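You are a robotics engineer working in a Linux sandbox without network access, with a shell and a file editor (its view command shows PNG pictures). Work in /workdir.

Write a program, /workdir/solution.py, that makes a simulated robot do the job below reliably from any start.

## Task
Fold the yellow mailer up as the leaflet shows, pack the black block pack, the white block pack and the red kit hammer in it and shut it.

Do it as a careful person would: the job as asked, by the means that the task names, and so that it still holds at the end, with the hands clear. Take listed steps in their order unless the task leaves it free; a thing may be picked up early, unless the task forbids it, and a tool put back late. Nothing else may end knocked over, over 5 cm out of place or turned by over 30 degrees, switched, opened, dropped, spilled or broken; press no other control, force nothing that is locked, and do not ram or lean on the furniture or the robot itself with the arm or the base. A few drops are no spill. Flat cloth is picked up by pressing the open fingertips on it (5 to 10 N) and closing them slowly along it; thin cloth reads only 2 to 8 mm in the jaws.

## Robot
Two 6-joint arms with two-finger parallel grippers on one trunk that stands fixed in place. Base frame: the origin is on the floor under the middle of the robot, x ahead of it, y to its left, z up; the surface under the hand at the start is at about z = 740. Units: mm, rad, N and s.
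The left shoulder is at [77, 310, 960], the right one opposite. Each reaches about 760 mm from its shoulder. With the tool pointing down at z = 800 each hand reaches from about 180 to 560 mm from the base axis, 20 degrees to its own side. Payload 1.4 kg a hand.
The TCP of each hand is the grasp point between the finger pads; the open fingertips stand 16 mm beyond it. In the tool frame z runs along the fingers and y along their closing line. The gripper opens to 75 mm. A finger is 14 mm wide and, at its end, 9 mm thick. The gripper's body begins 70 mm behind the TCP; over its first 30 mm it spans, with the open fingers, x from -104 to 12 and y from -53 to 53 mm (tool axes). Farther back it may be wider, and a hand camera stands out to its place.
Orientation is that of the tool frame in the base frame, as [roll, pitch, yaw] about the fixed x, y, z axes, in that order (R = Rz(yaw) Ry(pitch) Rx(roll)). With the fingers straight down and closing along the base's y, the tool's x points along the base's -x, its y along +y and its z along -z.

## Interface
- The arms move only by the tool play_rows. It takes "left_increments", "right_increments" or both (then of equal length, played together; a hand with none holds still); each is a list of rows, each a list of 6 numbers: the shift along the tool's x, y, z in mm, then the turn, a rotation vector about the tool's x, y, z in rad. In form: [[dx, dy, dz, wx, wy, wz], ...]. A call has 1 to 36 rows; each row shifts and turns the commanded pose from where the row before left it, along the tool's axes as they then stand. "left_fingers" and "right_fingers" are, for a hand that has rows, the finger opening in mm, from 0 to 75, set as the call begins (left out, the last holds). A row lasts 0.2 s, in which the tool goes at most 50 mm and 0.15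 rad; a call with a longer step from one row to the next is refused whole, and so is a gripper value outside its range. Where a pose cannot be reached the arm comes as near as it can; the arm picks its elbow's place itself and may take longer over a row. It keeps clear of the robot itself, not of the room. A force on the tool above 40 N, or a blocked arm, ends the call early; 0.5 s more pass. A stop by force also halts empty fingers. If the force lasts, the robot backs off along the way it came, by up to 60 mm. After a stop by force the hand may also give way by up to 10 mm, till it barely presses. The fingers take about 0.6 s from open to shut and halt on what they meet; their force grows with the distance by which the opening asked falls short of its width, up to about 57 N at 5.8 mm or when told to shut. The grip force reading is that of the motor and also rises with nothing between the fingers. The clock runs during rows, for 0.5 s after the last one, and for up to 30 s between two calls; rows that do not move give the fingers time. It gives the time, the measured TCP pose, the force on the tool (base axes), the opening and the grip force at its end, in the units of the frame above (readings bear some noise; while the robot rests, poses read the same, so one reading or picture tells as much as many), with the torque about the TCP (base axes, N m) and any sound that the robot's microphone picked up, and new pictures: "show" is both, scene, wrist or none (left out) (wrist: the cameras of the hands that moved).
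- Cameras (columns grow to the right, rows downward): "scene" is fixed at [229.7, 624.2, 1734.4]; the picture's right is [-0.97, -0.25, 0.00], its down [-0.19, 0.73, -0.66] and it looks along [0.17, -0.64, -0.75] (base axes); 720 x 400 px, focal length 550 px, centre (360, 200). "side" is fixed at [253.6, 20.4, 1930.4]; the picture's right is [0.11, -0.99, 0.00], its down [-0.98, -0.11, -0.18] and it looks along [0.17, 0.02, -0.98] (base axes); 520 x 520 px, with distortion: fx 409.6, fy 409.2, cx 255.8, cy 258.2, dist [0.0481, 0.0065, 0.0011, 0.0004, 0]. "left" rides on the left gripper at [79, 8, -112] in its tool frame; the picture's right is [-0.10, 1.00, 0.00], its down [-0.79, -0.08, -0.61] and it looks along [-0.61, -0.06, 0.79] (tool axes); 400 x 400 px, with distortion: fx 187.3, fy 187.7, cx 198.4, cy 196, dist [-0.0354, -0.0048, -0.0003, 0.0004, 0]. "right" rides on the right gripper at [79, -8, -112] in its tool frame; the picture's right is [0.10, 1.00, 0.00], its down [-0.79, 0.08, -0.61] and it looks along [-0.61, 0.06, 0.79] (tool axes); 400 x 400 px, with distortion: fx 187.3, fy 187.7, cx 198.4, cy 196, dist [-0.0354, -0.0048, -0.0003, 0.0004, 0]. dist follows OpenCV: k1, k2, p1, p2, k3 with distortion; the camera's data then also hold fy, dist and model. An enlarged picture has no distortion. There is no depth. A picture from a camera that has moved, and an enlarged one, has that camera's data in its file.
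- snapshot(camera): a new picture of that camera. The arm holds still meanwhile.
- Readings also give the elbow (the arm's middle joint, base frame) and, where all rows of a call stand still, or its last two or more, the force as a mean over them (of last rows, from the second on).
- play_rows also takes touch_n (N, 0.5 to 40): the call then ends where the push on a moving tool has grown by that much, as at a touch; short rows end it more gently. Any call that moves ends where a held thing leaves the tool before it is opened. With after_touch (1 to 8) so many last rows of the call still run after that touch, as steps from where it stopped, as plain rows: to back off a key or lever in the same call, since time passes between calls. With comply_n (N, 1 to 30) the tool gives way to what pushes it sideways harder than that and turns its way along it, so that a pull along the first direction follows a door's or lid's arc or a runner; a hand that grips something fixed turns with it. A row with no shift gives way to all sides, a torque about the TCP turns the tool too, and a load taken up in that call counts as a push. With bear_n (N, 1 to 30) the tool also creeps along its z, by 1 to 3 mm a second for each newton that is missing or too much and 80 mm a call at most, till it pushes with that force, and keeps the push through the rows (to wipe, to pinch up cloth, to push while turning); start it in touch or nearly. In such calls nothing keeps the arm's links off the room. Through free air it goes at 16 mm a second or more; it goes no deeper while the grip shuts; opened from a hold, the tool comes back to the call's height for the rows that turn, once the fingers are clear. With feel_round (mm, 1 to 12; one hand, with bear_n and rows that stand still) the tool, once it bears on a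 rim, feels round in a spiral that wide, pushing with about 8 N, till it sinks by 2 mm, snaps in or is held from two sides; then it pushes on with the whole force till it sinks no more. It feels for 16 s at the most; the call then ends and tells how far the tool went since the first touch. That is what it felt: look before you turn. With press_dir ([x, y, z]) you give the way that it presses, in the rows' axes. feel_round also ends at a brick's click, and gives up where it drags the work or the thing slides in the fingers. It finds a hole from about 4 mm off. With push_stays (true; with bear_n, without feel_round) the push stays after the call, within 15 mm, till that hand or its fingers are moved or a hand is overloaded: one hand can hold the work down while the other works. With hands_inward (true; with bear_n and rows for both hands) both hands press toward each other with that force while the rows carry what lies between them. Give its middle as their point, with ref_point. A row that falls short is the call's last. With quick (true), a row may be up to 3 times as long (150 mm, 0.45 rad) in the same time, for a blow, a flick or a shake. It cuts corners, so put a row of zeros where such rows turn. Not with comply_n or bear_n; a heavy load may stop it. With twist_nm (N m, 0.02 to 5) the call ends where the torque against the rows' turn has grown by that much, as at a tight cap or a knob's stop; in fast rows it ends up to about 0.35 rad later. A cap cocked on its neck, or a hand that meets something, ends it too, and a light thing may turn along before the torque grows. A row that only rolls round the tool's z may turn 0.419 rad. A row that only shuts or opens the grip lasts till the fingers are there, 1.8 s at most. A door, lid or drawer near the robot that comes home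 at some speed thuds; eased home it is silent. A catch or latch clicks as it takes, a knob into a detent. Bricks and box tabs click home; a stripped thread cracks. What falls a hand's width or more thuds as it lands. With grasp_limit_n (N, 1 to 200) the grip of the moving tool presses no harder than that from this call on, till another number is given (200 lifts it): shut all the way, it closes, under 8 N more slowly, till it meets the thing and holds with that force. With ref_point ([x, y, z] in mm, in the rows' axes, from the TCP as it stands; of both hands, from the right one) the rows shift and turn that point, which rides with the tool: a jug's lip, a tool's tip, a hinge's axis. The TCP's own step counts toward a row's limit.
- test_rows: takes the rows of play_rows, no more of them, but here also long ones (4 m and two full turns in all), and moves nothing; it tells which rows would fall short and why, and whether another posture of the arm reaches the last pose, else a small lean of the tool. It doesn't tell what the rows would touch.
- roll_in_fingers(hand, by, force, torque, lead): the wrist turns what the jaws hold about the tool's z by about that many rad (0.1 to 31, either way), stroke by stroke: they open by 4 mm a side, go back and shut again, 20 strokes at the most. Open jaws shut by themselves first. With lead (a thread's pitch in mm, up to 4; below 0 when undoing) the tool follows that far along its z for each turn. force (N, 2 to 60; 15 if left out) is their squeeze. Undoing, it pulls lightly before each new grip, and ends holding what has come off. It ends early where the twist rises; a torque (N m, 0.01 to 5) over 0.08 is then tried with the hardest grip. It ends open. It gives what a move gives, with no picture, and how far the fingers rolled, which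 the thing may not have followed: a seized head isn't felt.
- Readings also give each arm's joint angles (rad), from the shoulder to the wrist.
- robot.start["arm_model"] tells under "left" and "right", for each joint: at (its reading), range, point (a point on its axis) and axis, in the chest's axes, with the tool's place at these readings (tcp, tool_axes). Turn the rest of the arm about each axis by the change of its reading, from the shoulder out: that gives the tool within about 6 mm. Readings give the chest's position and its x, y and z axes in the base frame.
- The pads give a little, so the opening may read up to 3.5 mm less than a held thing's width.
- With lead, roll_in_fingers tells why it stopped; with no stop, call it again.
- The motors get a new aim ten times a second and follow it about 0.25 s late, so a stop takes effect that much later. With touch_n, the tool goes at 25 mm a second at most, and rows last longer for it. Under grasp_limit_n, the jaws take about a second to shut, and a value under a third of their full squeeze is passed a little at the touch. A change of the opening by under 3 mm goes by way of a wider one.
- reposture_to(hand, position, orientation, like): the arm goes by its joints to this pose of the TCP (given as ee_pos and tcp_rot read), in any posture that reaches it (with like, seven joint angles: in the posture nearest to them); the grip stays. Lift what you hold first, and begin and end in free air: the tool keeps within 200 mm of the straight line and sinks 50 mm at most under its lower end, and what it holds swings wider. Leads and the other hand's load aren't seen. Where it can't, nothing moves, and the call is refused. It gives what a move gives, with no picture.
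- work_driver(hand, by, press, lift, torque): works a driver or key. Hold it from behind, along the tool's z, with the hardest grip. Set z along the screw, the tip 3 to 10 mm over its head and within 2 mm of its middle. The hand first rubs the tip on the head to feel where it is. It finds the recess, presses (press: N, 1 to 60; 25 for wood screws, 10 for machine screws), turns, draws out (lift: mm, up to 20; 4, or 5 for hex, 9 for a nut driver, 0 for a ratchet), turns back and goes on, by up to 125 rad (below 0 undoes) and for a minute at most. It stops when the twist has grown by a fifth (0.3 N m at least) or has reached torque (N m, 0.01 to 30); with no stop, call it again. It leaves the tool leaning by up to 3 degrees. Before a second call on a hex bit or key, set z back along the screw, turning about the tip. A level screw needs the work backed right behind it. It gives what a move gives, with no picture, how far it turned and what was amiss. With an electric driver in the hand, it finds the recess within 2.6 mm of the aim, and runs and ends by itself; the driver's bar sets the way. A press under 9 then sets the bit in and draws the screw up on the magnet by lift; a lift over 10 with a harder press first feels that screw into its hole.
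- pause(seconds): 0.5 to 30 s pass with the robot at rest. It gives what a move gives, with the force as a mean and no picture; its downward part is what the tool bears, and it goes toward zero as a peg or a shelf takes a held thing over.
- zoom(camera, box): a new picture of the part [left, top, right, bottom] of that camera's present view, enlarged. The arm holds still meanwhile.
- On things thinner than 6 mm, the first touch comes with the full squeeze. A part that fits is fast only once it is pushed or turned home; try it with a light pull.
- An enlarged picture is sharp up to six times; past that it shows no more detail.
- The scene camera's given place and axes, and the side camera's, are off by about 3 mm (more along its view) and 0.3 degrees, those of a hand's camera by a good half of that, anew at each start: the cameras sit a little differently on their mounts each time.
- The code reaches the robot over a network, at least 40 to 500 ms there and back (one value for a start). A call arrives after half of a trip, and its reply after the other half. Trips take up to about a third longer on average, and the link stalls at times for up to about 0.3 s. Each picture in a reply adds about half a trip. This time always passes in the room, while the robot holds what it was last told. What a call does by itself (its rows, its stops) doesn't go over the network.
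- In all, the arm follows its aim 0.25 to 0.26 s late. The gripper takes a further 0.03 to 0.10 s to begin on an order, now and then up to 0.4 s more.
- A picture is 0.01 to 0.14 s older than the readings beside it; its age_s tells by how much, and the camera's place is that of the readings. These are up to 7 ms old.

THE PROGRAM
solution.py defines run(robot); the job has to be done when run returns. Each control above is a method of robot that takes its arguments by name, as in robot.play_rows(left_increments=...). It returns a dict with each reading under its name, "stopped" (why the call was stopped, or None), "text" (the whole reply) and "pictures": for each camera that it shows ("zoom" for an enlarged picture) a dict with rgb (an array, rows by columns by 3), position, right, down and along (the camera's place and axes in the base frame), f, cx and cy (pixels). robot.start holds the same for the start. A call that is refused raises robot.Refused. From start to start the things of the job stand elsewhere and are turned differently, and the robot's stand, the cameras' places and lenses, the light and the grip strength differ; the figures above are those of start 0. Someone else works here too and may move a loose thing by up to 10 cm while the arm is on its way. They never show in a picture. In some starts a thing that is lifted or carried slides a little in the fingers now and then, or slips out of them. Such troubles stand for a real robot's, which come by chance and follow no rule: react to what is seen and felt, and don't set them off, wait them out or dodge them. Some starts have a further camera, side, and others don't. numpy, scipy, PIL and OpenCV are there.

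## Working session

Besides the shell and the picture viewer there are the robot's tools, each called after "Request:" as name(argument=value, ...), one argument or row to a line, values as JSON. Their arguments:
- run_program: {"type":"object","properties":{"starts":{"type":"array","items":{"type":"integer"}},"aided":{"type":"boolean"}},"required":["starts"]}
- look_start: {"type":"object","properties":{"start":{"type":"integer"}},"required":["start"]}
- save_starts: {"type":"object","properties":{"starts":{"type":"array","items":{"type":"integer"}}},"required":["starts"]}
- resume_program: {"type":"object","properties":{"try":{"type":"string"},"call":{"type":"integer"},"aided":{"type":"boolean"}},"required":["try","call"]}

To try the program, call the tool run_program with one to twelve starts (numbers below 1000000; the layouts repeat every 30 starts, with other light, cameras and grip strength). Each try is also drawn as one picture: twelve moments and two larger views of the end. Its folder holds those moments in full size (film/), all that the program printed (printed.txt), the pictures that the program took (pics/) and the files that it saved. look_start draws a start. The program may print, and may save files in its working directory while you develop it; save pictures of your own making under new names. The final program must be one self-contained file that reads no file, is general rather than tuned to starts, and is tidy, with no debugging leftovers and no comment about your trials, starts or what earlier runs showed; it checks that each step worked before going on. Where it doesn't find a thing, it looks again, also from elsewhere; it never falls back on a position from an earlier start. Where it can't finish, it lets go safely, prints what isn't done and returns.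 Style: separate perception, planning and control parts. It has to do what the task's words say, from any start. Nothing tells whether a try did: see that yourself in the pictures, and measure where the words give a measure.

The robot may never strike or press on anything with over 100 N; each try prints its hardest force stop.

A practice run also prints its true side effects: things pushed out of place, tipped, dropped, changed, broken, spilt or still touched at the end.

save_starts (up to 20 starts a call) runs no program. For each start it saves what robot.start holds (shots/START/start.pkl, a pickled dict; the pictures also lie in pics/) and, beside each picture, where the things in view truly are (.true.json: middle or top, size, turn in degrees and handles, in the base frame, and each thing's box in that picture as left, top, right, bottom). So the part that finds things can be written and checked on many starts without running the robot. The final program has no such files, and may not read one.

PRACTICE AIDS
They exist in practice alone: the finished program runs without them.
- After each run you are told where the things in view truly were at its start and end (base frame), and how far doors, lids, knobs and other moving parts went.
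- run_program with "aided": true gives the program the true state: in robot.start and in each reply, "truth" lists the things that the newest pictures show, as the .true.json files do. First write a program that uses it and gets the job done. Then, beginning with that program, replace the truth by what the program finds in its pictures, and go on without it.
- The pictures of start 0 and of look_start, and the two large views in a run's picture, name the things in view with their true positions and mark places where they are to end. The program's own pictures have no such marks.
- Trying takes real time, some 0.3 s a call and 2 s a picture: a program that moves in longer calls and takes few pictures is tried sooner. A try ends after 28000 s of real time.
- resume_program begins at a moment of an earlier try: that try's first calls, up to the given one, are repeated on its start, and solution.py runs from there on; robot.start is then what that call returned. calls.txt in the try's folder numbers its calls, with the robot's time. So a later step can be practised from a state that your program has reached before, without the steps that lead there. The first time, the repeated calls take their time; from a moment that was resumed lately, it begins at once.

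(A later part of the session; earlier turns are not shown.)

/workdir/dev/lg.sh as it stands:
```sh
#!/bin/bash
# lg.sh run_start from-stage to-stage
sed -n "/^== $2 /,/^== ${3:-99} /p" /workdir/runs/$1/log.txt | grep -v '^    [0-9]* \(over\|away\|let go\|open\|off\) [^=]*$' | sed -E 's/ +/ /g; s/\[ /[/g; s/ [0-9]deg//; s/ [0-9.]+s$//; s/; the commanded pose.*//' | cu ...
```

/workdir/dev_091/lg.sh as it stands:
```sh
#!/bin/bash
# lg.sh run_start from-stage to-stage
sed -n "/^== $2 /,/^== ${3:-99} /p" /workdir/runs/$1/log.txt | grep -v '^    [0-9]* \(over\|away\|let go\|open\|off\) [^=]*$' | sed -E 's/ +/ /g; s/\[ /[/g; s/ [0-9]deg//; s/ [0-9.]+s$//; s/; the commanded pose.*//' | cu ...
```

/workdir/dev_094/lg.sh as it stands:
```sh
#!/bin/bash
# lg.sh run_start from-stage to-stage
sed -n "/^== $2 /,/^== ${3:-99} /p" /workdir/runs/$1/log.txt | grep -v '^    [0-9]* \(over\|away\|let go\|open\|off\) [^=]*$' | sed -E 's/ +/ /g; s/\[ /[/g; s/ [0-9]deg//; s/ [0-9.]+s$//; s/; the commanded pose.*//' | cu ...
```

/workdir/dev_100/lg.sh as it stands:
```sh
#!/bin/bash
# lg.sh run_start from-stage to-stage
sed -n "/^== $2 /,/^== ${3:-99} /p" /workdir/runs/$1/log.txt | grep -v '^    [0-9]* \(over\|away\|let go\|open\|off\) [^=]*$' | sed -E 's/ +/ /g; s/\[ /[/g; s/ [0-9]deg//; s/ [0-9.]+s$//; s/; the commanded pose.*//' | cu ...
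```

```bash
cd /workdir/dev; sed -n 288,346p p5_moves.py; cat x_dev.py | sed -n 1,75p
```

```text
def crease_tuck(angles, along, side, camera, most=122, lid=-32, depth=38):
    """Pinch the tuck and bend it over, leaning the lid back meanwhile; then bend the lid upright again."""
    reach, to, kept = PANELS["tuck"].length - depth, max(28, angles["tuck"] + 6), set_angle(most, held=True)
    over = course(angles, ("tuck", "lid"), [(to, angles["lid"]), (most, lid)])
    back = course(angles, ("tuck", "lid"), [(most, lid), (kept + 10, -10), (kept, 14), (kept, 2)], 10)[1:]

    def load(state, rest):
        frames = crease_frames(state)
        moments = {name: crease_moment(name, state[name], rest.get(name, 0)) for name in ("lid", "tuck")}
        push = (moments["lid"] - moments["tuck"]) / PANELS["lid"].length
        return holding(state, rest, ("tuck",)) + wrench(push * frames["lid"][:3, 2], frames["tuck"][:3, 3])

    there, home = (swing("tuck", part, reach, along, side, camera, [load(state, rest) for state in part], ("lid",))
                   for part, rest in ((over, {}), (back, {"tuck": kept, "lid": -6})))
    there.hold = SETTING
    return (seize(angles, "tuck", to, depth, along, side, camera, least=60) + [there, home]
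            + let_go(home.ways[-1], 40, depth + 15, ("tuck",)))


def fold_wing(angles, side, lean, pitch, along, most=126, reach=44, opening=66):
    """Push a wing of the lid round with one finger, then squeeze it flat against the lid, so that it stays upright.

    The lid gives way at first, and must be back up when the wing nears the rim."""
    s, name = SIDES[side], f"{side} wing"
    rest, lid = angles.get(name, 0), angles.get("lid", 0)
    touch = (name, "lid")

    def way(angle, pushing=True):
        give = np.interp(angle - rest, (0, 15, 45, 80, 105), (6, 24, 20, 4, 0)) if pushing and rest < 30 else 0
        rotation = rot_y(-pitch * np.clip(1 - angle / 110, 0, 1)) @ rot_x(-s * lean) @ DOWN @ rot_z(90 * s)
        state = dict(angles, lid=lid + give, **{name: angle})
        moments = {name: crease_moment(name, angle, rest), "lid": 5 * give} if pushing else None
        way = push_way(state, name, reach, -s * along, rotation, moments, -np.sign(rotation[0, 1]) * (opening / 2 + 4), 4)
        way.angles = dict(state, lid=lid + give / 2)
        return way

    start = shifted(way(rest, False).pose, -19 * crease_frames(angles)[name][:3, 2])
    there = [way(a) for a in np.linspace(rest, most, 20)]
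    beside = shifted(start, 26 * crease_frames(angles)[name][:3, 0])
    end = there[-1].pose
    shut = shifted(end, (crease_frames(angles)["lid"][0, 3] - 3 - end[0, 3], 0, 0))
    free = shifted(end, (0, s * 45, 0))
    return [Step("over", [Way(backed(beside, 40), angles=angles), Way(backed(beside, 20)), Way(beside), Way(start)], opening),
            Step("push", there, opening, touch=touch),
            Step("squeeze", [Way(shut, angles=dict(angles, **{name: 175}))], 0, 6, grip=200, pace=6, touch=touch, rows=7),
            Step("open", [Way(end, angles=there[-1].angles)], opening, pace=6, touch=touch),
            Step("away", [Way(free, angles=dict(angles, **{name: 95})), Way(backed(free, 30))], opening, touch=touch)]


def tipping(side, degrees=12):
    """The turn that lifts one side's flap off the table."""
    return hinge((0, -SIDES[side] * 108, 0), (SIDES[side], 0, 0), degrees)


def roll_wall(angles, side, height, tilt=24, along=-8, low=50):
    """Push a side flap up and over the ears from below, then straddle it and squeeze its tabs into their slots."""
    s = SIDES[side]


# ---------------------------------------------------------------- dev harness
import pickle,sys,os,time,traceback
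np.set_printoptions(precision=1,suppress=True,linewidth=200)
LIMIT=1900
LOG=open('log.txt','w')
def log(*a): print(*a,file=LOG,flush=True)
def brief(o,n=2): return ' | '.join('%d %s@%s'%x for x in sorted(o)[:n])
def short(n): return ''.join(w[0] for w in n.split()) if ' ' in n else n[0].upper()
def pl(p): return '(%.0f,%.0f,%.1f)'%(p[0,3],p[1,3],heading(p))
class DevArms(Arms):
    n=0
    def call(s,control,**k):
        s.n+=1; r=super().call(control,**k)
        if 'time' in r:
            for l in r['text'].split('\n'):
                if not l.startswith(('stops so far','time:','left_','right_','chest ','left joints allow','right joints allow')): log('   TEXT',s.n,l[:170])
        if control=='reposture_to': log('   REALIGN',s.n,k['hand'])
        for t in r.get('truth',()):
            if 'centre' in t and 'mailer' not in t['name']:
                old=vars(s).setdefault('where',{}).setdefault(t['name'],t['centre'])
                if np.linalg.norm(np.subtract(old,t['centre']))>8 and list(x['name'] for x in r['truth']).count(t['name'])==1 and (t['name'] not in ITEMS or s.width('left')>70): log('   MOVED',s.n,t['name'],old,t['centre']); s.where[t['name']]=t['centre']
        if r.get('time',0)>LIMIT: 1/0
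        if 'truth' in r: s.truth={t['name']:t for t in r['truth']}; s.seen.update(s.truth)
        return r
    def view(s,camera,picture):
        v=super().view(camera,picture)
        v.raw=(picture,np.vstack([arm_balls(h,s.joints(h),s.width(h)) if h==camera else s.balls(h) for h in HANDS]),v.hand,v.joints,read_tip(s.reply,camera) if v.hand else np.eye(4))
        return v
def _find(s,view,ground,middle,reach,f=Item.find):
    pose,fit=f(s,view,ground,middle,reach); n=[k for k,v in ITEMS.items() if v is s][0]; t=DevArms.me.seen.get(n); e=''
    if t: e='true (%.0f,%.0f,%.0f,%.0f)'%(*t['centre'],t['yaw'])
    log('  find',n[:5],pl(pose),'z%.0f fit %.2f'%(ground,fit),e); pickle.dump((view.raw,view.camera,n,ground,middle,reach,t),open(f'find{DevArms.me.n}{n[0]}.pkl','wb')); return pose,fit
Item.find=_find
BaseArms=Arms; Arms=DevArms
def true_state(T):
    out={}
    for n in CREASES:
        for k,t in T.items():
            if 'now' in t and k.endswith('mailer '+{'front':'front wall','back':'back wall','tuck':'tuck flap'}.get(n,n.replace('outer','outer wall').replace('top','wall top').replace('inner','inner wall').replace('wing','lid wing'))): out[n]=t['now']
    m=T.get('yellow mailer'); M=table_place(*m['centre'][:2],m['yaw']+90) if m else None
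    if 'lid' not in out and M is not None and 'back' in out:
        for k,t in T.items():
            if 'lid wing' in k:
                a=M[:3,:3].T@t['axis']; g=np.degrees(np.arctan2(a[2],a[0]))-out['back']; out['lid']=(g+60)%180-60
    return M,out
def plain(S): return {k:v for k,v in vars(S).items() if k not in('measure','errors')}|{'angles':dict(S.angles),'ev':{h:S.errors[h].values for h in HANDS}}
def unplain(S,d): vars(S).update(d); S.errors.update({h:ArmErrors(h,v) for h,v in d['ev'].items()}); return S
class Dev(Job):
    fix=False; verbose=1
    def __init__(s,robot):
        DevArms.seen={}; super().__init__(robot); DevArms.me=s.arms; s.gauge=None; s.looks=0; s.t0=time.process_time(); s.stage=0
        m=s.sight.measure
    def save(s,name):
        a={k:v for k,v in vars(s.arms).items() if k not in('robot','errors')}; a['reply']=dict(a['reply'],pictures={})
        pickle.dump(({k:v for k,v in vars(s).items() if k not in('arms','first_views','survey_views','sight','clutter') and not callable(v)},plain(s.sight),s.clutter and vars(s.clutter),a),open(f's{s.arms.n}.pkl','wb'))
    def load(s,path):
        j,si,c,a=pickle.load(open('/workdir/runs/'+path+'.pkl','rb')); vars(s).update(j); unplain(s.sight,si)
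        s.clutter=Clutter.__new__(Clutter); vars(s.clutter).update(c); vars(s.arms).update(a); s.t0=time.process_time()
    def plan(s,room,make,seeds,strides,enough=8):
        t=time.process_time(); v,b=search(lambda *v:room.score(make(*v)),seeds,strides,enough); m=room.margins(make(*v))
        if min(m)[0]<4 or s.verbose>1: log('  plan',room.hand[0],np.round(v),brief(m),'%.1fs'%(time.process_time()-t))
        return super().plan(room,make,[v],np.multiply(strides,0),enough)
    def best_place(s,seeds,work,carrier=None,strides=(16,16,4)):
        t=time.process_time(); p=super().best_place(seeds,work,carrier,strides); r=s.rooms_at(p,work,carrier)
        log('  place',pl(p),'slide %.0f'%r[-1],brief([m for h,a,st in work for m in s.room(h).changed(place=p,arm=NO_BALLS,angles=a).margins(st)]) if min(r[:-1])<4 else '','%.1fs'%(time.process_time()-t)); return p
    def play(s,**steps):
        try: super().play(**steps)
        finally:
            for h,st in steps.items():
                t=inverse(s.place)@s.arms.tip(h); g=inverse(s.place)@s.arms.aim(h); e=t[:3,3]-g[:3,3]
                if s.verbose>1 or np.linalg.norm(e)>12: log('   ',s.arms.n,st.name,h[0],np.round(t[:3,3]).astype(int),'err',np.round(e).astype(int),'%.0fdeg'%gap(t,g)[1],'w',s.arms.width(h),s.changes())
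    def changes(s):
        M,A=true_state(getattr(s.arms,'truth',{})); old=vars(s).setdefault('told',{}); new={n:a for n,a in A.items() if abs(a-old.get(n,0))>2}; old.update(new)
```

```bash
cd /workdir/dev; ./lg.sh 100_start125 1 99 150 | head -110
```

```text
== 1 bringing the blank into reach call 64 t126 cpu15
 place (335,-263,-24.4) slide 15
 plan r [0] 8 floor@drag | 8 floor@press
 67 press r [1 0 1] err [1 0 -2] w 0.0 
 68 drag r [-100 -56 2] err [14 5 -1] w 0.0 M(-60,-31,2.0)
73 t155 look r (376,-259,-22.3) 0.91 d(-2,-1,0.1)
 plan r [-9.] 6 back@open | 7 back@span
 76 touch r [103 139 3] err [1 -2 1] w 68.1 
 77 slide r [103 136 3] err [2 3 1] w 68.5 
 78 slide r [103 134 3] err [2 3 1] w 67.9 
 79 slide r [103 133 3] err [1 2 1] w 68.2 
 80 press r [103 134 0] err [2 -1 -1] w 68.1 
 81 close r [103 136 0] err [1 1 -1] w 60.5 
 82 span r [104 119 31] err [3 3 -4] w 48.9 lbe=60
 83 open r [104 116 44] err [3 4 3] w 74.7 lbe=28 M(2,-5,-0.1)
88 t196 look r (373,-267,-22.4) 0.93 d(-1,-1,0.0) lbe=28[28]
 plan r [-23.] 6 left back ear@squeeze | 6 left back ear@squeeze
 91 down r [96 145 17] err [1 1 3] w 34.0 
 92 close r [97 144 21] err [2 0 8] w 16.4 lbe=33
 93 squeeze r [95 126 41] err [1 -10 12] w 2.2 lbe=64
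 94 squeeze r [97 122 43] err [2 1 4] w 1.3 lbe=68
 95 swing r [98 128 40] err [3 1 4] w 1.9 lbe=61
 place (398,-244,32.0) slide 1 0 the robot@over | 0 clutter@swing
 place (340,-250,16.0) slide 6 -2 table@swing | -2 table@swing
 96 carry r [-37 159 38] err [4 -2 2] w 1.9 lbe=59 M(-32,-0,38.0)
 97 let go r [97 130 38] err [2 -3 1] w 50.1 lbe=48 M(4,-1,0.1)
103 t256 look l (342,-256,15.4) 0.94 d(-2,1,-0.2) lbe=48[48]
 plan l [26.] 9 left back ear@squeeze | 10 left back ear@close
 106 down l [119 136 40] err [1 0 5] w 26.2 
 107 close l [118 135 36] err [0 -1 1] w 1.9 lbe=51
 108 squeeze l [118 135 38] err [0 1 1] w 1.9 
 109 swing l [47 146 55] err [-2 -1 2] w 2.7 B=83 lbe=23 M(-5,-4,-0.8)
 110 swing l [82 144 56] err [-2 2 -1] w 1.9 B=42 lbe=40 M(-5,2,-1.8)
 place (406,-216,35.0) slide 14 3 table@swing | 3 reach@over
 111 carry l [98 182 56] err [-6 -1 -1] w 1.9 M(58,19,17.2)
 112 let go l [86 145 56] err [-3 2 -2] w 49.9 B=32 M(-7,2,-1.2)
117 t308 look l (392,-223,32.1) 0.88 d(-1,-0,-0.5) B=31[32] lbe=39[39]
 plan l [20] 10 left back ear@squeeze | 10 left back ear@close
 120 down l [98 142 55] err [1 1 2] w 26.4 
 121 close l [97 141 54] err [1 0 2] w 2.1 
 122 squeeze l [96 141 54] err [1 1 0] w 2.1 
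 place (406,-216,35.0) slide 17 3 table@swing | 3 reach@over
 123 carry l [101 141 54] err [-3 -1 0] w 2.1 M(8,-4,2.5)
129 t349 look l (400,-223,34.3) 0.87 d(-1,0,-0.3)
== 2 folding up the front wall call 129 t349 cpu79
 plan r [35. 14.] 5 the arm's softness@span | 5 reach@open
 133 touch r [-107 -37 3] err [1 -2 1] w 75.0 
 134 slide r [-103 -36 3] err [-3 -1 1] w 75.1 
 135 slide r [-90 -38 4] err [7 -3 2] w 75.1 M(10,-0,1.3)
 136 slide r [-86 -40 5] err [11 -5 3] w 75.1 
 137 press r [-100 -39 2] err [1 -4 0] w 75.1 M(-2,-1,2.3)
 138 close r [-105 -39 1] err [-4 -4 0] w 70.9 
 140 span r [-76 -39 8] err [13 -4 -24] w 0.1 F=17
 141 open r [-90 -38 39] err [-6 -3 2] w 74.9 B=30
146 t399 look r (411,-215,35.7) 0.87 d(-0,0,0.1) F=16[17]
 plan r [26. 16.] 3 reach@over | 5 reach@close
 149 down r [-121 -27 11] err [-2 -1 1] w 37.2 
 150 close r [-114 -33 16] err [5 -7 6] w 14.9 M(10,-1,1.9)
 TEXT 151 stopped in row 6 (right hand): the held thing left the tool
 152 squeeze r [-119 -21 26] err [-9 5 -8] w 0.1 M(21,3,3.9)
 153 squeeze r [-105 -18 37] err [-16 9 -14] w 0.1 
153 TROUBLE the right fingers do not hold what they should
 REALIGN 157 right
 REALIGN 159 left
164 t441 look l (426,-201,39.9) 0.88 d(0,0,0.3)
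 plan r [25. 24.] 4 reach@over | 6 front@squeeze
 168 down r [-121 -24 12] err [-2 1 3] w 36.9 
 169 close r [-115 -29 16] err [3 -4 6] w 12.2 F=14 M(11,1,2.7)
 TEXT 170 stopped in row 6 (right hand): the held thing left the tool
 171 squeeze r [-119 -21 27] err [-10 4 -8] w 0.0 M(18,4,4.7)
 172 squeeze r [-103 -16 37] err [-15 9 -14] w 0.0 
172 TROUBLE the right fingers do not hold what they should
 REALIGN 176 right
 REALIGN 178 left
183 t486 look l (437,-186,44.2) 0.90 d(-0,0,-0.4) F=13[13]
 plan l [26.] 10 left back ear@squeeze | 10 left back ear@close
 186 down l [98 141 53] err [0 1 1] w 26.8 
 187 close l [98 140 53] err [-1 0 1] w 2.2 lbe=44
 188 squeeze l [97 139 54] err [0 1 0] w 2.2 
 189 swing l [49 148 53] err [0 1 0] w 2.3 B=88 lbe=23
 190 swing l [85 144 57] err [1 3 -1] w 2.2 B=43 lbe=37
 place (406,-216,35.0) slide 11 3 table@swing | 3 reach@over
 191 carry l [62 129 56] err [-1 3 -1] w 2.2 M(-43,-3,-7.6)
 192 let go l [88 143 57] err [0 1 0] w 49.6 B=36 M(3,-3,1.6)
197 t535 look l (407,-218,36.4) 0.87 d(-1,0,-0.2) B=36[36] lbe=37[37]
 plan r [28. 18.] 1 reach@over | 3 table@down
 201 down r [-123 -26 11] err [-5 2 5] w 39.8 
 202 close r [-114 -34 13] err [4 -6 7] w 11.0 M(15,-0,4.2)
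 TEXT 203 stopped in row 6 (right hand): the held thing left the tool
 204 squeeze r [-120 -24 26] err [-9 4 -7] w 0.2 B=33 M(20,-0,3.2)
 205 squeeze r [-103 -19 38] err [-14 9 -13] w 0.2 
205 TROUBLE the right fingers do not hold what they should
 REALIGN 209 right
 REALIGN 211 left
216 t581 look l (422,-208,39.6) 0.89 d(-1,-0,-0.0) B=32[33]
 plan r [25. 24.] 2 table@down | 3 reach@over
 TEXT 220 stopped in row 5 (right hand): the force on the tool passed its limit at 46 N (the readings are from after the stop)
 220 down r [-125 -21 14] err [0 0 0] w 40.2 
220 TROUBLE stopped in row 5 (right hand): the force on the tool passed its limit at 46 N (the readings are from after the stop)
 REALIGN 224 left
 REALIGN 228 right
234 t622 look l (421,-209,39.5) 0.86 d(-3,-0,-0.1)
 plan r [25. 24.] 2 reach@over | 2 table@down
 238 down r [-121 -24 13] err [-2 1 8] w 39.8 
 239 close r [-113 -30 13] err [5 -5 7] w 11.7 F=12 M(16,-1,2.1)
 TEXT 240 stopped in row 5 (right hand): the held thing left the tool
 241 squeeze r [-119 -20 25] err [-8 5 -8] w 0.0 M(30,4,6.1)
 242 squeeze r [-102 -17 37] err [-14 8 -14] w 0.0 
242 TROUBLE the right fingers do not hold what they should
 REALIGN 246 right
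```

```bash
cd /workdir/dev; sed -n 76,130p x_dev.py; for s in 120 122 128 129 130 132 133 134 135 136 138; do echo -n "$s: "; grep '^== ' /workdir/runs/100_start$s/log.txt | sed -E 's/.* t([0-9]+) .*/\1/' | tr '\n' ' '; grep -c TROUBLE /workdir/runs/100_start$s/log.txt; done
```

```text
        txt=' '.join('%s=%.0f'%(short(n),a) for n,a in new.items())
        if M is not None and s.gauge is not None:
            d=inverse(s.place)@s.gauge@M
            if gap(d,old.get('M',np.eye(4)))>(3,0) or gap(d,old.get('M',np.eye(4)))[1]>1.5: txt+=' M%s'%pl(d); old['M']=d
        return txt
    def compare(s):
        M,A=true_state(s.arms.seen); txt=''
        if M is not None:
            if s.gauge is None: s.gauge=s.place@inverse(M); log('  gauge',(s.place-M)[:3,3],'%.1f'%heading(s.gauge))
            M=on_table(s.gauge@M); d=inverse(M)@s.place; txt='d%s'%pl(d)
            if s.fix and (np.linalg.norm(d[:2,3])>22 or abs(heading(d))>5): s.sight.place=M; txt+=' FIXED'
        for n in CREASES:
            a=s.angles[n]; new=abs(a-s.shown.get(n,0))>3 if hasattr(s,'shown') else False; off=n in A and abs(a-A[n])>3
            if new or off: txt+=' %s=%.0f'%(short(n),a)+('[%.0f]'%A[n] if n in A else '')
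            if n in A and s.fix and abs(a-A[n])>12 and n.split()[-1] not in('top','inner'): s.sight.angles[n]=A[n]; txt+='!'
        s.shown=dict(s.angles); return txt,M,A
    def look(s,hand,count=2):
        got=[]; sight=s.sight
        def measure(views,worked):
            pre=plain(sight); t=time.process_time(); ok=Sight.measure(sight,views,worked); got.append((pre,[v.raw for v in views],set(worked),time.process_time()-t)); return ok
        sight.measure=measure; s.arms.seen={}
        try: super().look(hand,count)
        finally:
            del sight.measure; txt,M,A=s.compare()
            if got: pickle.dump((got,M,A),open(f'look{s.arms.n}.pkl','wb')); log(s.arms.n,'t%d'%s.arms.reply['time'],'look',hand[0],pl(s.place),'%.2f'%getattr(sight,'share',0),'x%d'%len(got) if len(got)>1 else '',txt)
            s.save('s')
    def survey(s):
        super().survey(); log(s.arms.n,'survey',pl(s.place),'back',s.clutter.back,s.compare()[0]); log('  items',[(pl(p),[t['centre'][:2] for k,t in s.arms.seen.items() if k==n]) for n,p in s.lying.items()])
    def recover(s,trouble,hand):
        log(s.arms.n,'TROUBLE',trouble); s.zoom(); super().recover(trouble,hand)
    def zoom(s,cams=('scene','side'),p=(0,0,50),size=420):
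        for v,cam in zip([v for v in s.first_views if not v.hand],s.fixed_cameras):
            if cam in cams:
                q=apply(s.place,p); uv=v.pixels(q); r=size/2*v.picture['f']/np.linalg.norm(q-v.camera[:3,3]); H,W=v.card.shape; rx=r*W/H
                with suppress(Exception): s.arms.call('zoom',camera=cam,box=[int(max(0,uv[0]-rx)),int(max(0,uv[1]-r)),int(min(W,uv[0]+rx)),int(min(H,uv[1]+r))])
    def work(s,first=None,last=99):
        for i,(name,stage) in enumerate(s.stages().items()):
            if (s.stage if first is None else first)<=i<=last:
                s.stage=i; s.save('s'); log('==',i,name,'call',s.arms.n,'t%d'%s.arms.reply['time'],'cpu%d'%(time.process_time()-s.t0))
                try: s.carry_out(stage)
                except Exception as e:
                    log('FAILED',repr(e),'' if isinstance(e,(Unfinished,ZeroDivisionError)) else traceback.format_exc()[-700:]); s.zoom(); return
        s.stage=last+1; s.save('s'); log('== end call',s.arms.n,'t%d'%s.arms.reply['time'],'cpu%d'%(time.process_time()-s.t0))
120: 0 139 254 390 478 615 754 877 977 1061 1112 1166 1348 1469 0
122: 0 109 191 316 402 518 636 710 790 856 898 939 1094 1194 0
128: 0 117 259 387 473 590 713 1182 1329 1407 1454 1498 1668 1776 4
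129: 0 116 200 328 412 518 637 797 882 1035 1083 1126 1289 1396 2
130: 0 121 306 434 519 645 772 854 947 1019 1066 1109 1282 9
132: 0 126 305 448 541 654 779 859 953 1029 1083 1125 1297 1411 0
133: 0 133 234 368 468 584 708 1344 1443 1521 1575 1639 1821 4
134: 0 138 257 400 492 621 745 883 983 1059 1108 1152 1330 1446 0
135: 0 125 235 369 455 574 692 823 916 985 1029 1076 1244 1358 0
136: 0 123 241 371 460 569 685 797 928 1001 1054 1096 1263 1366 0
138: 0 121 262 387 473 582 697 773 899 972 1014 1054 1217 1323 0
```

```bash
cd /workdir/dev; for s in 120 122 125 128 129 130 132 133 134 135 136 138; do echo -n "$s: "; ./lg.sh 100_start$s 2 3 110 | sed -n '1,/swing r\|squeeze r/p' | grep -v '==\|place\|carry\|let go\| l \[' | head -14 | sed -E 's/^ *[0-9]+ //; s/ r \[[-0-9 ]*\] err//; s/t[0-9]+ look r \([^)]*\) [0-9.]+/look/; s/ w 7[45]\.[0-9]//; s/plan r (\[[^]]*\]) (-?[0-9]+) .*/P\1\2/' | tr '\n' ';'; echo; done
```

```text
120:  P[60. 14.]6;touch [1 1 1] ;slide [-3 1 0] ;slide [-3 1 0] ;slide [-2 1 0] ;press [-1 2 -1] ;close [-2 2 -1] w 69.3 ;span [-3 2 -4] w 60.9 F=46;open [-1 -1 2] F=23;look d(1,-0,-0.3) F=22[23]; P[29. 15.]3;down [-1 0 1] w 36.4 ;close [11 -6 9] w 16.1 F=31 M(6,-3,1.3);squeeze [14 -6 10] w 2.9 F=60 M(0,-5,0.3);
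122:  P[35. 14.]5;touch [2 -1 1] ;slide [-2 0 1] ;slide [-4 1 0] ;slide [2 1 1] M(3,-0,-0.1);press [-1 1 0] M(-4,-0,-0.1);close [-3 1 0] w 73.9 ;span [-5 1 -2] w 60.7 F=47;open [-5 -2 2] F=24;look d(0,0,0.4) F=22[24]; P[30. 15.]4;down [-1 0 0] w 35.9 ;close [9 -5 6] w 17.1 F=29 M(5,-2,1.6);squeeze [14 -5 9] w 3.3 F=58;
125:  P[35. 14.]5;touch [1 -2 1] ;slide [-3 -1 1] ;slide [7 -3 2] M(10,-0,1.3);slide [11 -5 3] ;press [1 -4 0] M(-2,-1,2.3);close [-4 -4 0] w 70.9 ;span [13 -4 -24] w 0.1 F=17;open [-6 -3 2] B=30;look d(-0,0,0.1) F=16[17]; P[26. 16.]3;down [-2 -1 1] w 37.2 ;close [5 -7 6] w 14.9 M(10,-1,1.9); TEXT 151 stopped in row 6 (right hand): the held thing left the tool;
128:  P[20. 14.]2;touch [-1 0 -1] ;slide [0 0 -1] ;slide [-1 1 -1] M(4,-1,0.3);slide [-1 1 -1] ;press [0 2 -2] M(1,-1,0.3);close [-4 2 -3] w 72.3 ;span [-5 1 -5] w 61.1 F=47;open [-2 -2 1] F=24;look d(0,-0,-0.1) F=23[24]; P[62. 15.]5;down [-1 -1 -1] w 36.2 ;close [10 -6 7] w 16.3 F=32 M(8,-1,2.1);squeeze [14 -6 8] w 2.7 F=61 B=30 M(2,-4,1.1);
129:  P[20. 14.]0;touch [1 1 0] ;slide [-4 1 0] ;slide [3 0 1] M(6,1,0.2);slide [3 0 1] ;press [-1 0 0] M(-2,1,0.2);close [-3 -1 0] w 72.7 ;span [-4 0 -2] w 60.7 F=47; TEXT 106 right hand out of reach, approached as far as the arm can: row 7 (row 7: joint 4 at its end (1 is at;open [-12 0 0] F=24; REALIGN 109 right;look d(-0,-1,-0.3) F=23[24]; P[50. 15.]6;down [-1 0 0] w 35.8 ;
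130:  P[60. 14.]6;touch [1 -1 1] ;slide [-3 1 1] ;slide [-3 2 0] ;slide [-3 1 1] ;press [-1 2 -1] ;close [-4 2 -1] w 69.4 ;span [-5 2 -3] w 61.0 F=47;open [-4 -3 3] F=24;look d(0,-0,0.0) F=22[24]; P[43. 15.]1;down [0 -1 0] w 36.1 ;close [10 -6 8] w 16.6 F=31 M(7,-2,2.0);squeeze [15 -5 10] w 2.6 F=60 B=28 M(3,-3,2.0);
132:  P[25. 14.]2;touch [2 1 0] ;slide [-2 2 -1] ;slide [-1 1 0] ;slide [0 1 -1] ;press [-1 1 -1] ;close [-3 2 -1] ;span [-5 1 -3] w 61.1 F=48;open [-3 0 2] F=24;look d(1,1,0.3) F=23[24] rfe=0[0]; P[62. 15.]6;down [2 0 0] w 36.7 ;close [6 -3 4] w 19.1 F=28 M(2,-2,-0.3);squeeze [16 -4 10] w 2.6 F=61 M(0,-5,0.7);
133:  P[20. 14.]2;touch [0 -1 2] ;slide [-6 0 1] ;slide [-5 0 1] ;slide [-5 0 1] ;press [-1 0 1] ;close [-5 0 1] w 70.4 ;span [-5 0 -2] w 60.2 F=47;open [-4 -2 3] F=24;look d(1,-0,0.8) F=23[24]; P[42. 15.]5;down [-3 -1 1] w 36.1 ;close [4 -4 6] w 18.6 F=28 M(3,-1,0.2);squeeze [14 -5 12] w 2.3 F=61;
134:  P[40. 14.]5;touch [0 1 0] ;slide [3 0 1] M(4,0,-0.4);slide [1 0 1] ;slide [1 0 1] ;press [0 0 -1] M(-1,0,-0.4);close [-4 0 -1] w 69.3 ;span [-4 1 -4] w 60.7 F=46;open [-2 -2 2] F=23;look d(1,1,0.8) F=22[23]; P[31. 15.]5;down [-1 0 1] w 35.8 ;close [10 -6 9] w 15.1 F=31 M(8,-3,1.2);squeeze [15 -6 11] w 2.4 F=61 M(1,-4,1.2);
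135:  P[40. 14.]5;touch [0 0 1] ;slide [-5 2 0] ;slide [-1 2 1] M(3,-0,0.6);slide [-1 2 1] ;press [-1 3 -1] M(-0,-0,0.6);close [-4 1 -1] w 70.7 ;span [-4 3 -4] w 60.9 F=46;open [-3 0 3] F=23;look d(0,1,-0.4) F=22[23]; P[29. 15.]4;down [-3 1 1] w 35.8 ;close [4 -2 6] w 18.4 F=27 M(4,-2,0.4);squeeze [16 -4 12] w 2.6 F=59;
136:  P[60. 14.]5;touch [0 1 0] ;slide [0 0 0] ;slide [-3 0 0] ;slide [-2 0 0] ;press [-1 1 -2] ;close [-3 1 -1] ;span [-5 1 -4] w 60.4 F=47;open [-1 -2 2] F=24;look d(-1,-0,-0.2) F=23[24]; P[52. 15.]4;down [-1 0 1] w 35.5 ;close [4 -4 5] w 18.1 F=27 M(4,-1,1.2);squeeze [15 -5 11] w 2.7 F=59;
138:  P[45. 14.]4;touch [1 -2 0] ;slide [0 -2 1] ;slide [-2 -1 0] ;slide [0 -1 1] ;press [0 -1 0] M(-5,-1,0.3);close [-3 -1 -1] ;span [-5 0 -3] w 61.1 F=47;open [-5 -3 3] F=24;look d(1,1,-0.4) F=23[24]; P[54. 15.]5;down [0 -1 -1] w 36.2 ;close [8 -6 5] w 18.3 F=28 M(4,-2,1.4);squeeze [17 -6 10] w 2.5 F=61 M(0,-3,1.4);
```

```bash
cd /workdir/dev; ./lg.sh 100_start133 6 7 130 | grep -v 'MOVED' | sed -E 's/ w 0.[0-9]//' | head -75
```

```text
== 6 rolling the left wall into its slots call 233 t708 cpu91
 plan l [106. 88. 80.] 5 left wing@nudge | 8 left wing@over
 236 nudge l [82 132 132] err [0 1 0] B=92
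241 t735 look l (414,-254,-9.9) 0.83 d(2,-4,0.2) B=92[92] L=2[2]
 plan l [29.] 5 left top@ease | 5 left top@seat
 243 tip r [-72 -66 59] err [2 -2 1] w 2.4 ro=11
 245 under l [-8 236 24] err [0 2 0] 
 246 level r [-70 -55 50] err [4 -2 2] w 2.4 lo=12 lt=7 li=6 ro=1
 247 roll l [-6 184 106] err [2 2 -4] lo=52
 248 roll l [-6 183 107] err [2 1 -3] w 75.0 lbe=88 lo=71
 249 roll l [-10 130 111] err [-2 0 -2] w 75.0 lbe=90 lo=90 lt=12 li=11
 250 roll l [-10 102 91] err [-2 2 -2] w 75.0 lt=44 li=13
 251 roll l [-11 90 60] err [-3 2 -3] w 75.1 B=88 lt=80 li=11
 252 roll l [-18 93 28] err [-10 -7 -12] w 75.1 lt=99 li=28
 253 roll l [-17 96 22] err [-9 -4 -13] w 50.0 lfe=92 li=46
 254 roll l [-17 100 20] err [-9 -1 -10] w 27.5 li=61
 255 squeeze l [-14 108 25] err [-6 3 -4] w 8.3 lfe=90 lt=70 li=110
 256 again l [-12 107 28] err [-4 2 -6] w 13.2 
 257 grip l [-11 107 28] err [-3 3 -6] w 8.5 
 258 seat l [-13 108 21] err [-5 3 0] w 8.5 
 259 ease l [-11 107 26] err [-3 3 6] w 8.5 
265 t794 look l (417,-254,-10.1) 0.82 d(3,-2,1.0) B=87[87] lfe=93[90] lo=89 lt=90[69] li=95[110] rbe=90[86]
 plan l [114. 88. 80.] 5 left wing@nudge | 5 left wing@over
 268 nudge l [78 132 131] err [-1 0 -1] L=2 lw=2 lo=52 lt=52 li=63
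 269 away l [98 199 123] err [0 -1 -7] B=92
 plan l [28.] 4 left top@ease | 4 left top@seat
 272 down l [-23 103 67] err [-13 -2 40] w 50.5 lfe=85 lbe=88 lo=49 lt=60 li=58 M(5,-1,-2.0)
272 TROUBLE the left hand is held back
284 t854 look l (423,-257,-11.2) 0.77 d(3,-1,0.8) B=91[90] lfe=95[86] lo=49[50] lt=88[56] li=27[58] rfe=78[82] rbe=86
 plan r [32] 10 front@swing | 10 front@close
 288 down r [-68 -58 50] err [3 0 2] w 36.3 
 289 close r [-68 -58 50] err [3 0 2] w 2.5 F=84 B=88 M(4,1,-0.8)
 290 swing r [-65 -58 50] err [3 0 2] w 2.5 F=87
 291 press r [-65 -59 50] err [3 -1 1] w 2.5 
 place (400,-247,-10.0) slide 16
 292 tip r [-66 -68 57] err [3 -2 1] w 2.5 ro=8
 293 carry r [-84 -65 57] err [7 -2 1] w 2.5 M(-16,3,1.2)
 294 level r [-65 -60 50] err [3 -2 1] w 2.5 ro=1 M(5,-1,-0.5)
298 t901 look l (410,-251,-9.7) 0.80 d(1,-2,0.4) B=87[87] lfe=95[86] lt=88[56] li=28[58] rfe=78[82]
 plan l [28.] 5 left inner@ease | 5 left inner@seat
 300 over l [-9 149 68] err [-1 1 0] w 62.9 lbe=85 lt=56 M(-1,3,-0.4)
 301 roll l [-9 137 73] err [-1 0 0] w 62.9 
 302 roll l [-11 80 75] err [-3 -3 3] w 63.1 B=86 lfe=90 lbe=90 lo=90
 303 roll l [-8 80 40] err [0 -2 -4] w 57.7 li=65
 304 roll l [-10 85 21] err [-2 -2 -6] w 46.3 lo=88 lt=69 li=78
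 305 roll l [-9 95 20] err [-1 -1 -7] w 27.1 lo=90 lt=75 li=88
 306 squeeze l [-9 106 20] err [-1 1 -7] w 8.5 lt=71 li=109
 307 again l [-9 106 25] err [-1 1 -7] w 13.4 
 308 grip l [-9 106 25] err [-1 1 -7] w 8.9 
 309 seat l [-11 109 17] err [-3 4 -2] w 8.9 
 310 ease l [-7 108 25] err [1 3 6] w 8.9 
316 t950 look l (413,-252,-9.6) 0.81 d(3,-2,0.5) lfe=86[90] lo=89 li=95[109] rfe=78[82] rbe=90[86] ro=-3[0]
 plan l [98 80 80] 6 left wing@nudge | 10 reach@over
 319 nudge l [80 133 133] err [1 0 1] lo=52 lt=52 li=63
 320 away l [107 202 128] err [1 0 -5] B=92
 plan l [26] 6 left top@ease | 6 left top@seat
 323 down l [-22 104 66] err [-12 -1 39] w 49.8 lfe=85 lbe=87 lo=49 lt=62 li=56 M(3,-1,-1.5)
323 TROUBLE the left hand is held back
335 t1012 look l (418,-255,-10.9) 0.77 d(3,-1,0.2) B=91[90] lo=47[47] lt=90[56] li=24[57] rfe=77[82] rbe=86
 plan r [32] 10 front@close | 10 front@swing
 339 down r [-69 -58 51] err [2 0 2] w 36.3 
 340 close r [-70 -58 49] err [0 0 1] w 2.1 F=85 B=89 M(1,0,-0.2)
 341 swing r [-68 -58 49] err [0 0 0] w 2.1 F=88
 342 press r [-68 -59 49] err [0 -1 0] w 2.1 
 place (400,-247,-10.0) slide 16
 343 tip r [-67 -67 56] err [1 -1 1] w 2.1 ro=8
 344 carry r [-82 -65 56] err [4 -2 0] w 2.1 M(-14,2,0.8)
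 345 level r [-68 -59 48] err [0 -1 0] w 2.1 ro=1 M(2,0,-0.1)
349 t1066 look l (406,-251,-10.1) 0.78 d(1,-2,-0.1) lt=90[56] li=25[58] rfe=77[82]
 plan l [27.] 3 left front ear@roll | 5 left inner@ease
 351 over l [-6 151 67] err [2 1 1] w 62.9 lbe=85 lt=56 M(-1,2,0.1)
 352 roll l [-8 139 70] err [0 -1 -2] w 62.9 
 353 roll l [-8 80 78] err [0 -3 5] w 63.1 lfe=90 lbe=90 lo=90
 354 roll l [-7 79 41] err [1 -3 -3] w 57.9 B=87 li=65
 355 roll l [-8 86 26] err [0 -1 -2] w 43.7 lt=68 li=77
```

```bash
cd /workdir/dev; ./lg.sh 100_start133 6 7 120 | grep -v 'MOVED\|plan\|place\| r \[\|again\|grip\|ease\|over l' | sed -E 's/ w [0-9.]+//; s/ l \[[-0-9 ]*\] err//; s/^ *[0-9]+ //' | tail -n +42 | tr '\n' ';' | cut -c1-3000; echo; echo ---- 128;  ./lg.sh 100_start128 6 7 150 | grep -v 'MOVED\|place\| r \[\|again\|grip\|ease\|over l' | sed -E 's/ w [0-9.]+//; s/ l \[[-0-9 ]*\] err//; s/^ *[0-9]+ //' | tr '\n' ';' | cut -c1-4500
```

```text
seat [-1 2 1] ;let go [2 1 -1] lt=69;t1114 look l (407,-252,-10.1) 0.80 d(2,-2,1.0) lfe=85[90] lo=89 lt=90[69] li=95[109] rfe=77[82] rbe=89[85];nudge [1 0 1] lo=52 lt=52 li=63;away [0 -2 -6] B=92;down [-10 -1 39] lfe=87 lbe=87 lt=62 li=56 M(6,-0,-2.0);TROUBLE the left hand is held back;t1175 look l (415,-254,-11.5) 0.76 d(2,-0,0.6) B=90[90] lbe=88[87] lo=48[49] lt=86[56] li=26[56] rfe=76[82] rbe=85;t1226 look l (407,-251,-9.7) 0.79 d(1,-2,0.3) lt=87[56] li=27[56] rfe=76[82];roll [0 -1 -2] ;roll [1 -3 4] lfe=90 lbe=90 lo=90;roll [0 -3 -1] li=63;roll [0 -2 -4] lt=67 li=77;roll [1 -1 -5] lt=74 li=88;squeeze [1 0 -5] lt=68 li=112;seat [0 1 -1] lt=71 li=109;let go [1 -1 -1] lt=75 li=105;t1272 look l (407,-253,-9.8) 0.82 d(1,-2,0.2) lfe=84[90] lbe=82 lo=89 lt=90[76] li=95[103] rfe=77[82];nudge [1 -1 1] lt=78 li=102;away [3 -1 -7] B=91;down [0 -1 0] ;squeeze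 [0 2 0] ;seat [-1 4 4] ; TEXT 435 heard: click, click;press [-4 -1 -11] lt=88 li=93; REALIGN 438 left;t1344 look l (408,-252,-9.9) 0.75 d(2,-1,0.1) B=91[91] lfe=90[90] lbe=90 lt=84[87] rfe=77[82];== 7 rolling the right wall into its slots call 441 t1344 cpu196;

---- 128
== 6 rolling the left wall into its slots call 245 t713 cpu107; plan l [114. 96. 80.] 5 left wing@nudge | 5 left wing@over;nudge [0 1 4] B=92 L=2 lw=2;t738 look l (398,-251,-9.3) 0.74 d(-0,-3,-0.5) B=92[92];under [-1 2 3] ;roll [4 2 1] lo=54;roll [2 0 2] lbe=88 lo=72;roll [0 1 1] lo=90 lt=12 li=10;roll [0 5 2] lt=40 li=14 rfe=82;roll [-1 3 0] B=89 lt=76;roll [-6 -6 -6] lt=100 li=23;roll [-4 -4 -6] li=39;roll [-5 -1 -7] li=61;squeeze [-4 1 -3] lt=70 li=111;seat [-3 7 4] ;t789 look l (402,-252,-10.1) 0.73 d(1,-2,-0.2) lfe=84[90] lo=89 lt=90[69] li=95[109] rfe=84[82];down [-1 1 6] ;squeeze [0 1 5] lt=72 li=108;seat [1 5 12] ;let go [2 -1 7] lt=69 li=90;away [1 0 -2] lbe=86 lo=52 lt=53 li=62; plan l [30.] 7 reach@over | 10 reach@off;press [-4 6 -6] li=67;t834 look l (401,-251,-10.1) 0.77 d(1,-1,-0.2) lfe=55[89] lo=51 lt=87[52] li=33[65]; plan l [84. 56. 180. 90. 37. 180.] -9 left inner@back | -9 left inner@push;TROUBLE the left hand has no room for 'back' because of left inner;t870 look l (401,-252,-9.9) 0.85 d(1,-2,-0.1) lfe=72[89] lt=81[52] li=34[65];t909 look l (401,-249,-10.2) 0.78 d(-1,-3,-0.3) lfe=75[89] lt=82[52] li=35[65]; plan l [84. 31. 180. 90. 29. 180.] -9 left inner@away | -9 left inner@back;TROUBLE the left hand has no room for 'away' because of left inner;t941 look l (403,-247,-10.1) 0.86 d(0,-0,-0.3) lfe=76[89] lt=80[52] li=36[65];t977 look l (401,-249,-10.4) 0.77 d(-2,-3,-0.6) lfe=77[89] lt=80[52] li=36[65]; plan l [132. 58. 240. 74. 45. 180.] -12 left inner@back | -12 left inner@push;TROUBLE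 the left hand has no room for 'back' because of left inner;t1010 look l (403,-248,-10.4) 0.86 d(-1,-1,-0.6) lfe=77[89] lt=79[52] li=37[65];roll [-1 0 1] ;roll [-2 -23 18] li=64 M(4,-40,2.6);TROUBLE the left hand is held back;t1048 look l (400,-289,-8.3) 0.84 d(-0,-1,-0.5) lfe=78[89] lo=46[48] lt=78[53] li=40[65];t1087 look l (389,-248,-13.1) 0.77 d(-1,-2,-0.3) lfe=78[89] lt=77[53] li=41[64]; plan l [30.] 0 clutter@over | 2 left front ear@roll;roll [-3 2 2] ;roll [-3 -2 8] lbe=90 lo=90 li=62;roll [-2 -2 3] ;roll [-2 -2 1] lt=67 li=75;roll [-2 -1 -1] lt=74 li=86;squeeze [-1 -1 1] lt=69 li=111;seat [-2 6 5] ;let go [-2 2 2] lt=75 li=104;t1128 look l (390,-249,-13.2) 0.78 d(1,-1,-0.4) lfe=82[90] lo=89 lt=90[76] li=75[103]; plan l [114. 88. 80.] 4 left wing@over | 5 left wing@nudge;nudge [-1 2 4] F=90 lt=78 li=101;away [-2 0 -2] B=91;down [-3 0 5] ;squeeze [-2 2 4] ; TEXT 417 heard: click, click;seat [-3 6 11] ;t1182 look l (390,-248,-13.1) 0.78 d(1,-0,-0.3) B=92[91] lfe=90[90] lbe=90 lt=84[80] li=96[100];== 7 rolling the right wall into its slots call 424 t1182 cpu177;
```

```bash
cd /workdir/dev; for s in 120 122 128 129 130 132 133 134 135 136 138; do for st in 6 7; do echo -n "$s/$st: "; ./lg.sh 100_start$s $st $((st+1)) 120 | sed -n '1,/ ease /p' | grep ' roll \| squeeze \| seat \|TEXT' | tail -n +5 | sed -E 's/ w [0-9.]+//; s/ [lr] \[[-0-9 ]*\] err//; s/^ *[0-9]+ //; s/roll //; s/ M\([^)]*\)//; s/TEXT [0-9]+ heard:?//; s/ [lr][fb]e=[0-9]+//g; s/ [BFL]=[0-9]+//g' | cut -c1-40 | tr '\n' ';'; echo; done; done
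```

```text
120/6: [-2 1 -3] lt=79;[-9 -9 -9] lt=99 li=27;[-9 -6 -10] li=44;[-8 -2 -9] li=61;squeeze [-7 1 -4] lt=70 li=110;seat [-5 4 1] ;
120/7: [1 2 3] rt=73;[-4 8 -1] rt=100 ri=23;[-4 7 -2] ri=42;[-4 7 -1] ri=59;squeeze [-2 2 2] rt=70 ri=110;  click, click;seat [-5 -1 4] rt=80 ri=100;
122/6: [-2 3 -3] lt=79;[-10 -8 -9] lt=100 li=26;[-9 -5 -9] li=42;[-9 -1 -9] li=61;squeeze [-7 2 -4] lt=70 li=110;seat [-2 6 2] lt=79 li=102;  click, click;
122/7: [1 3 0] rt=77;[-4 8 -3] rt=99 ri=28;[-5 8 -3] ri=46;[-5 8 -3] ri=62;squeeze [-3 2 -1] rt=77 ri=103;  click, click;seat [-4 0 5] rt=84 ri=96;
128/6: [-1 3 0] lt=76;[-6 -6 -6] lt=100 li=23;[-4 -4 -6] li=39;[-5 -1 -7] li=61;squeeze [-4 1 -3] lt=70 li=111;seat [-3 7 4] ;
128/7: [1 3 4] rt=72;[-2 7 1] rt=99 ri=22;[-4 6 -1] ri=41;[-5 5 -1] ri=59;squeeze [-2 1 2] rt=69 ri=111; TEXT 457 right hand out of reach, appro;seat [-4 0 9] ;
129/6: [-2 2 -2] lt=80;[-7 -7 -9] lt=99 li=26;[-7 -5 -9] li=42; TEXT 255 stopped in row 1 (left hand): ; TEXT 256 stopped in row 2 (left hand): ;[0 0 0] lt=88 li=73;[-1 -1 0] lo=53;[0 0 7] lo=90;[-1 -1 1] lt=70 li=47;[0 1 0] lt=85 li=58;[2 0 0] li=74;squeeze [3 1 1] lt=70 li=111;  click, click;seat [0 3 5] lt=81 li=100;
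129/7: [0 0 -1] rt=79;[-6 7 -3] rt=100 ri=24;[-7 6 -4] ri=43;[-6 4 -5] ri=60;squeeze [-6 1 -2] rt=70 ri=110;  click, click;seat [-5 -2 2] rt=81 ri=99;
130/6: [-1 1 0] lt=76;[-8 -7 -9] lt=100 li=26;[-7 -5 -9] li=44; TEXT 280 stopped in row 1 (left hand): ;[-6 -2 -11] li=63;squeeze [-4 2 -5] lt=70 li=110;  click, click;seat [-2 2 3] lt=81 li=100;
130/7: [-1 1 1] rt=77;[-6 7 -2] rt=100 ri=25;[-7 6 -2] ri=46;[-8 6 -3] ri=60;squeeze [-6 2 -1] rt=71 ri=109;  click, click;seat [-7 2 -7] rt=84 ri=96;
132/6: [-3 -1 -1] lt=79;[-8 -8 -9] lt=100 li=26;[-9 -7 -9] li=40;[-9 -1 -9] li=61;squeeze [-8 1 -4] lt=71 li=109;  click, click;seat [-5 3 2] lt=80 li=100;
132/7: [2 1 2] rt=75;[-3 7 -1] rt=100 ri=22;[-4 6 -2] ri=43;[-4 5 -3] ri=59;squeeze [-2 0 -1] rt=73 ri=107;  click, click;seat [-4 -2 6] ;
133/6: [-3 2 -3] lt=80 li=11;[-10 -7 -12] lt=99 li=28;[-9 -4 -13] li=46;[-9 -1 -10] li=61;squeeze [-6 3 -4] lt=70 li=110;seat [-5 3 0] ;
133/7: [1 0 -1] rt=80 ri=11;[-3 7 -1] rt=99 ri=21;[-3 5 -2] ri=40;[-3 2 -1] ri=60;squeeze [-1 -1 2] rt=69 ri=111;  click, click;seat [0 -2 1] rt=82 ri=99;
134/6: [-5 -2 -3] lt=81;[-13 -11 -9] lt=98 li=26;[-12 -7 -10] li=42;[-11 1 -10] lt=96 li=66;squeeze [-9 2 -9] lt=68 li=112;seat [-8 5 -4] lt=73 li=107;
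134/7: [1 0 2] rt=76;[-5 7 -1] rt=99 ri=22;[-5 5 -2] ri=40;[-5 3 -2] ri=60;squeeze [-1 -1 1] rt=68 ri=112;  click, click;seat [-3 -2 -3] rt=82 ri=98;
135/6: [0 1 -3] lt=80 li=11;[-8 -8 -10] lt=99 li=26;[-7 -5 -12] li=43; TEXT 266 stopped in row 1 (left hand): ;[-8 -1 -10] li=62;squeeze [-5 2 -3] lt=70 li=110;seat [-8 7 -1] lt=74 li=107;
135/7: [0 0 1] rt=75;[-5 8 0] rt=99 ri=21;[-5 5 -1] ri=43;[-5 5 -3] ri=60;squeeze [-4 0 0] rt=68 ri=112;  click, click;seat [-6 -3 3] rt=80;
136/6: [-1 1 1] lt=74;[-7 -6 -10] lt=100 li=27;[-8 -5 -10] li=44;[-9 -3 -10] li=61;squeeze [-5 1 -4] lt=70 li=110;seat [-4 3 1] lt=73 li=107;
136/7: [1 1 2] rt=75;[-1 6 1] rt=100 ri=23;[-3 5 -1] ri=43;[-3 5 -2] ri=59;squeeze [-2 1 1] li=99 rt=71 ri=109;seat [-4 -1 6] rt=75 ri=105;
138/6: [-1 3 -1] lt=80;[-8 -7 -10] lt=100 li=25;[-8 -4 -10] li=41;[-9 1 -9] li=62;squeeze [-5 4 -4] lt=71 li=109;  click, click;seat [-7 7 -21] lt=85 li=96;
138/7: [3 -1 1] rt=76;[-2 7 -1] rt=100 ri=22;[-2 6 -2] ri=40;[-3 5 -3] ri=59;squeeze [0 0 0] rt=74 ri=107;seat [-3 -2 5] ;
```

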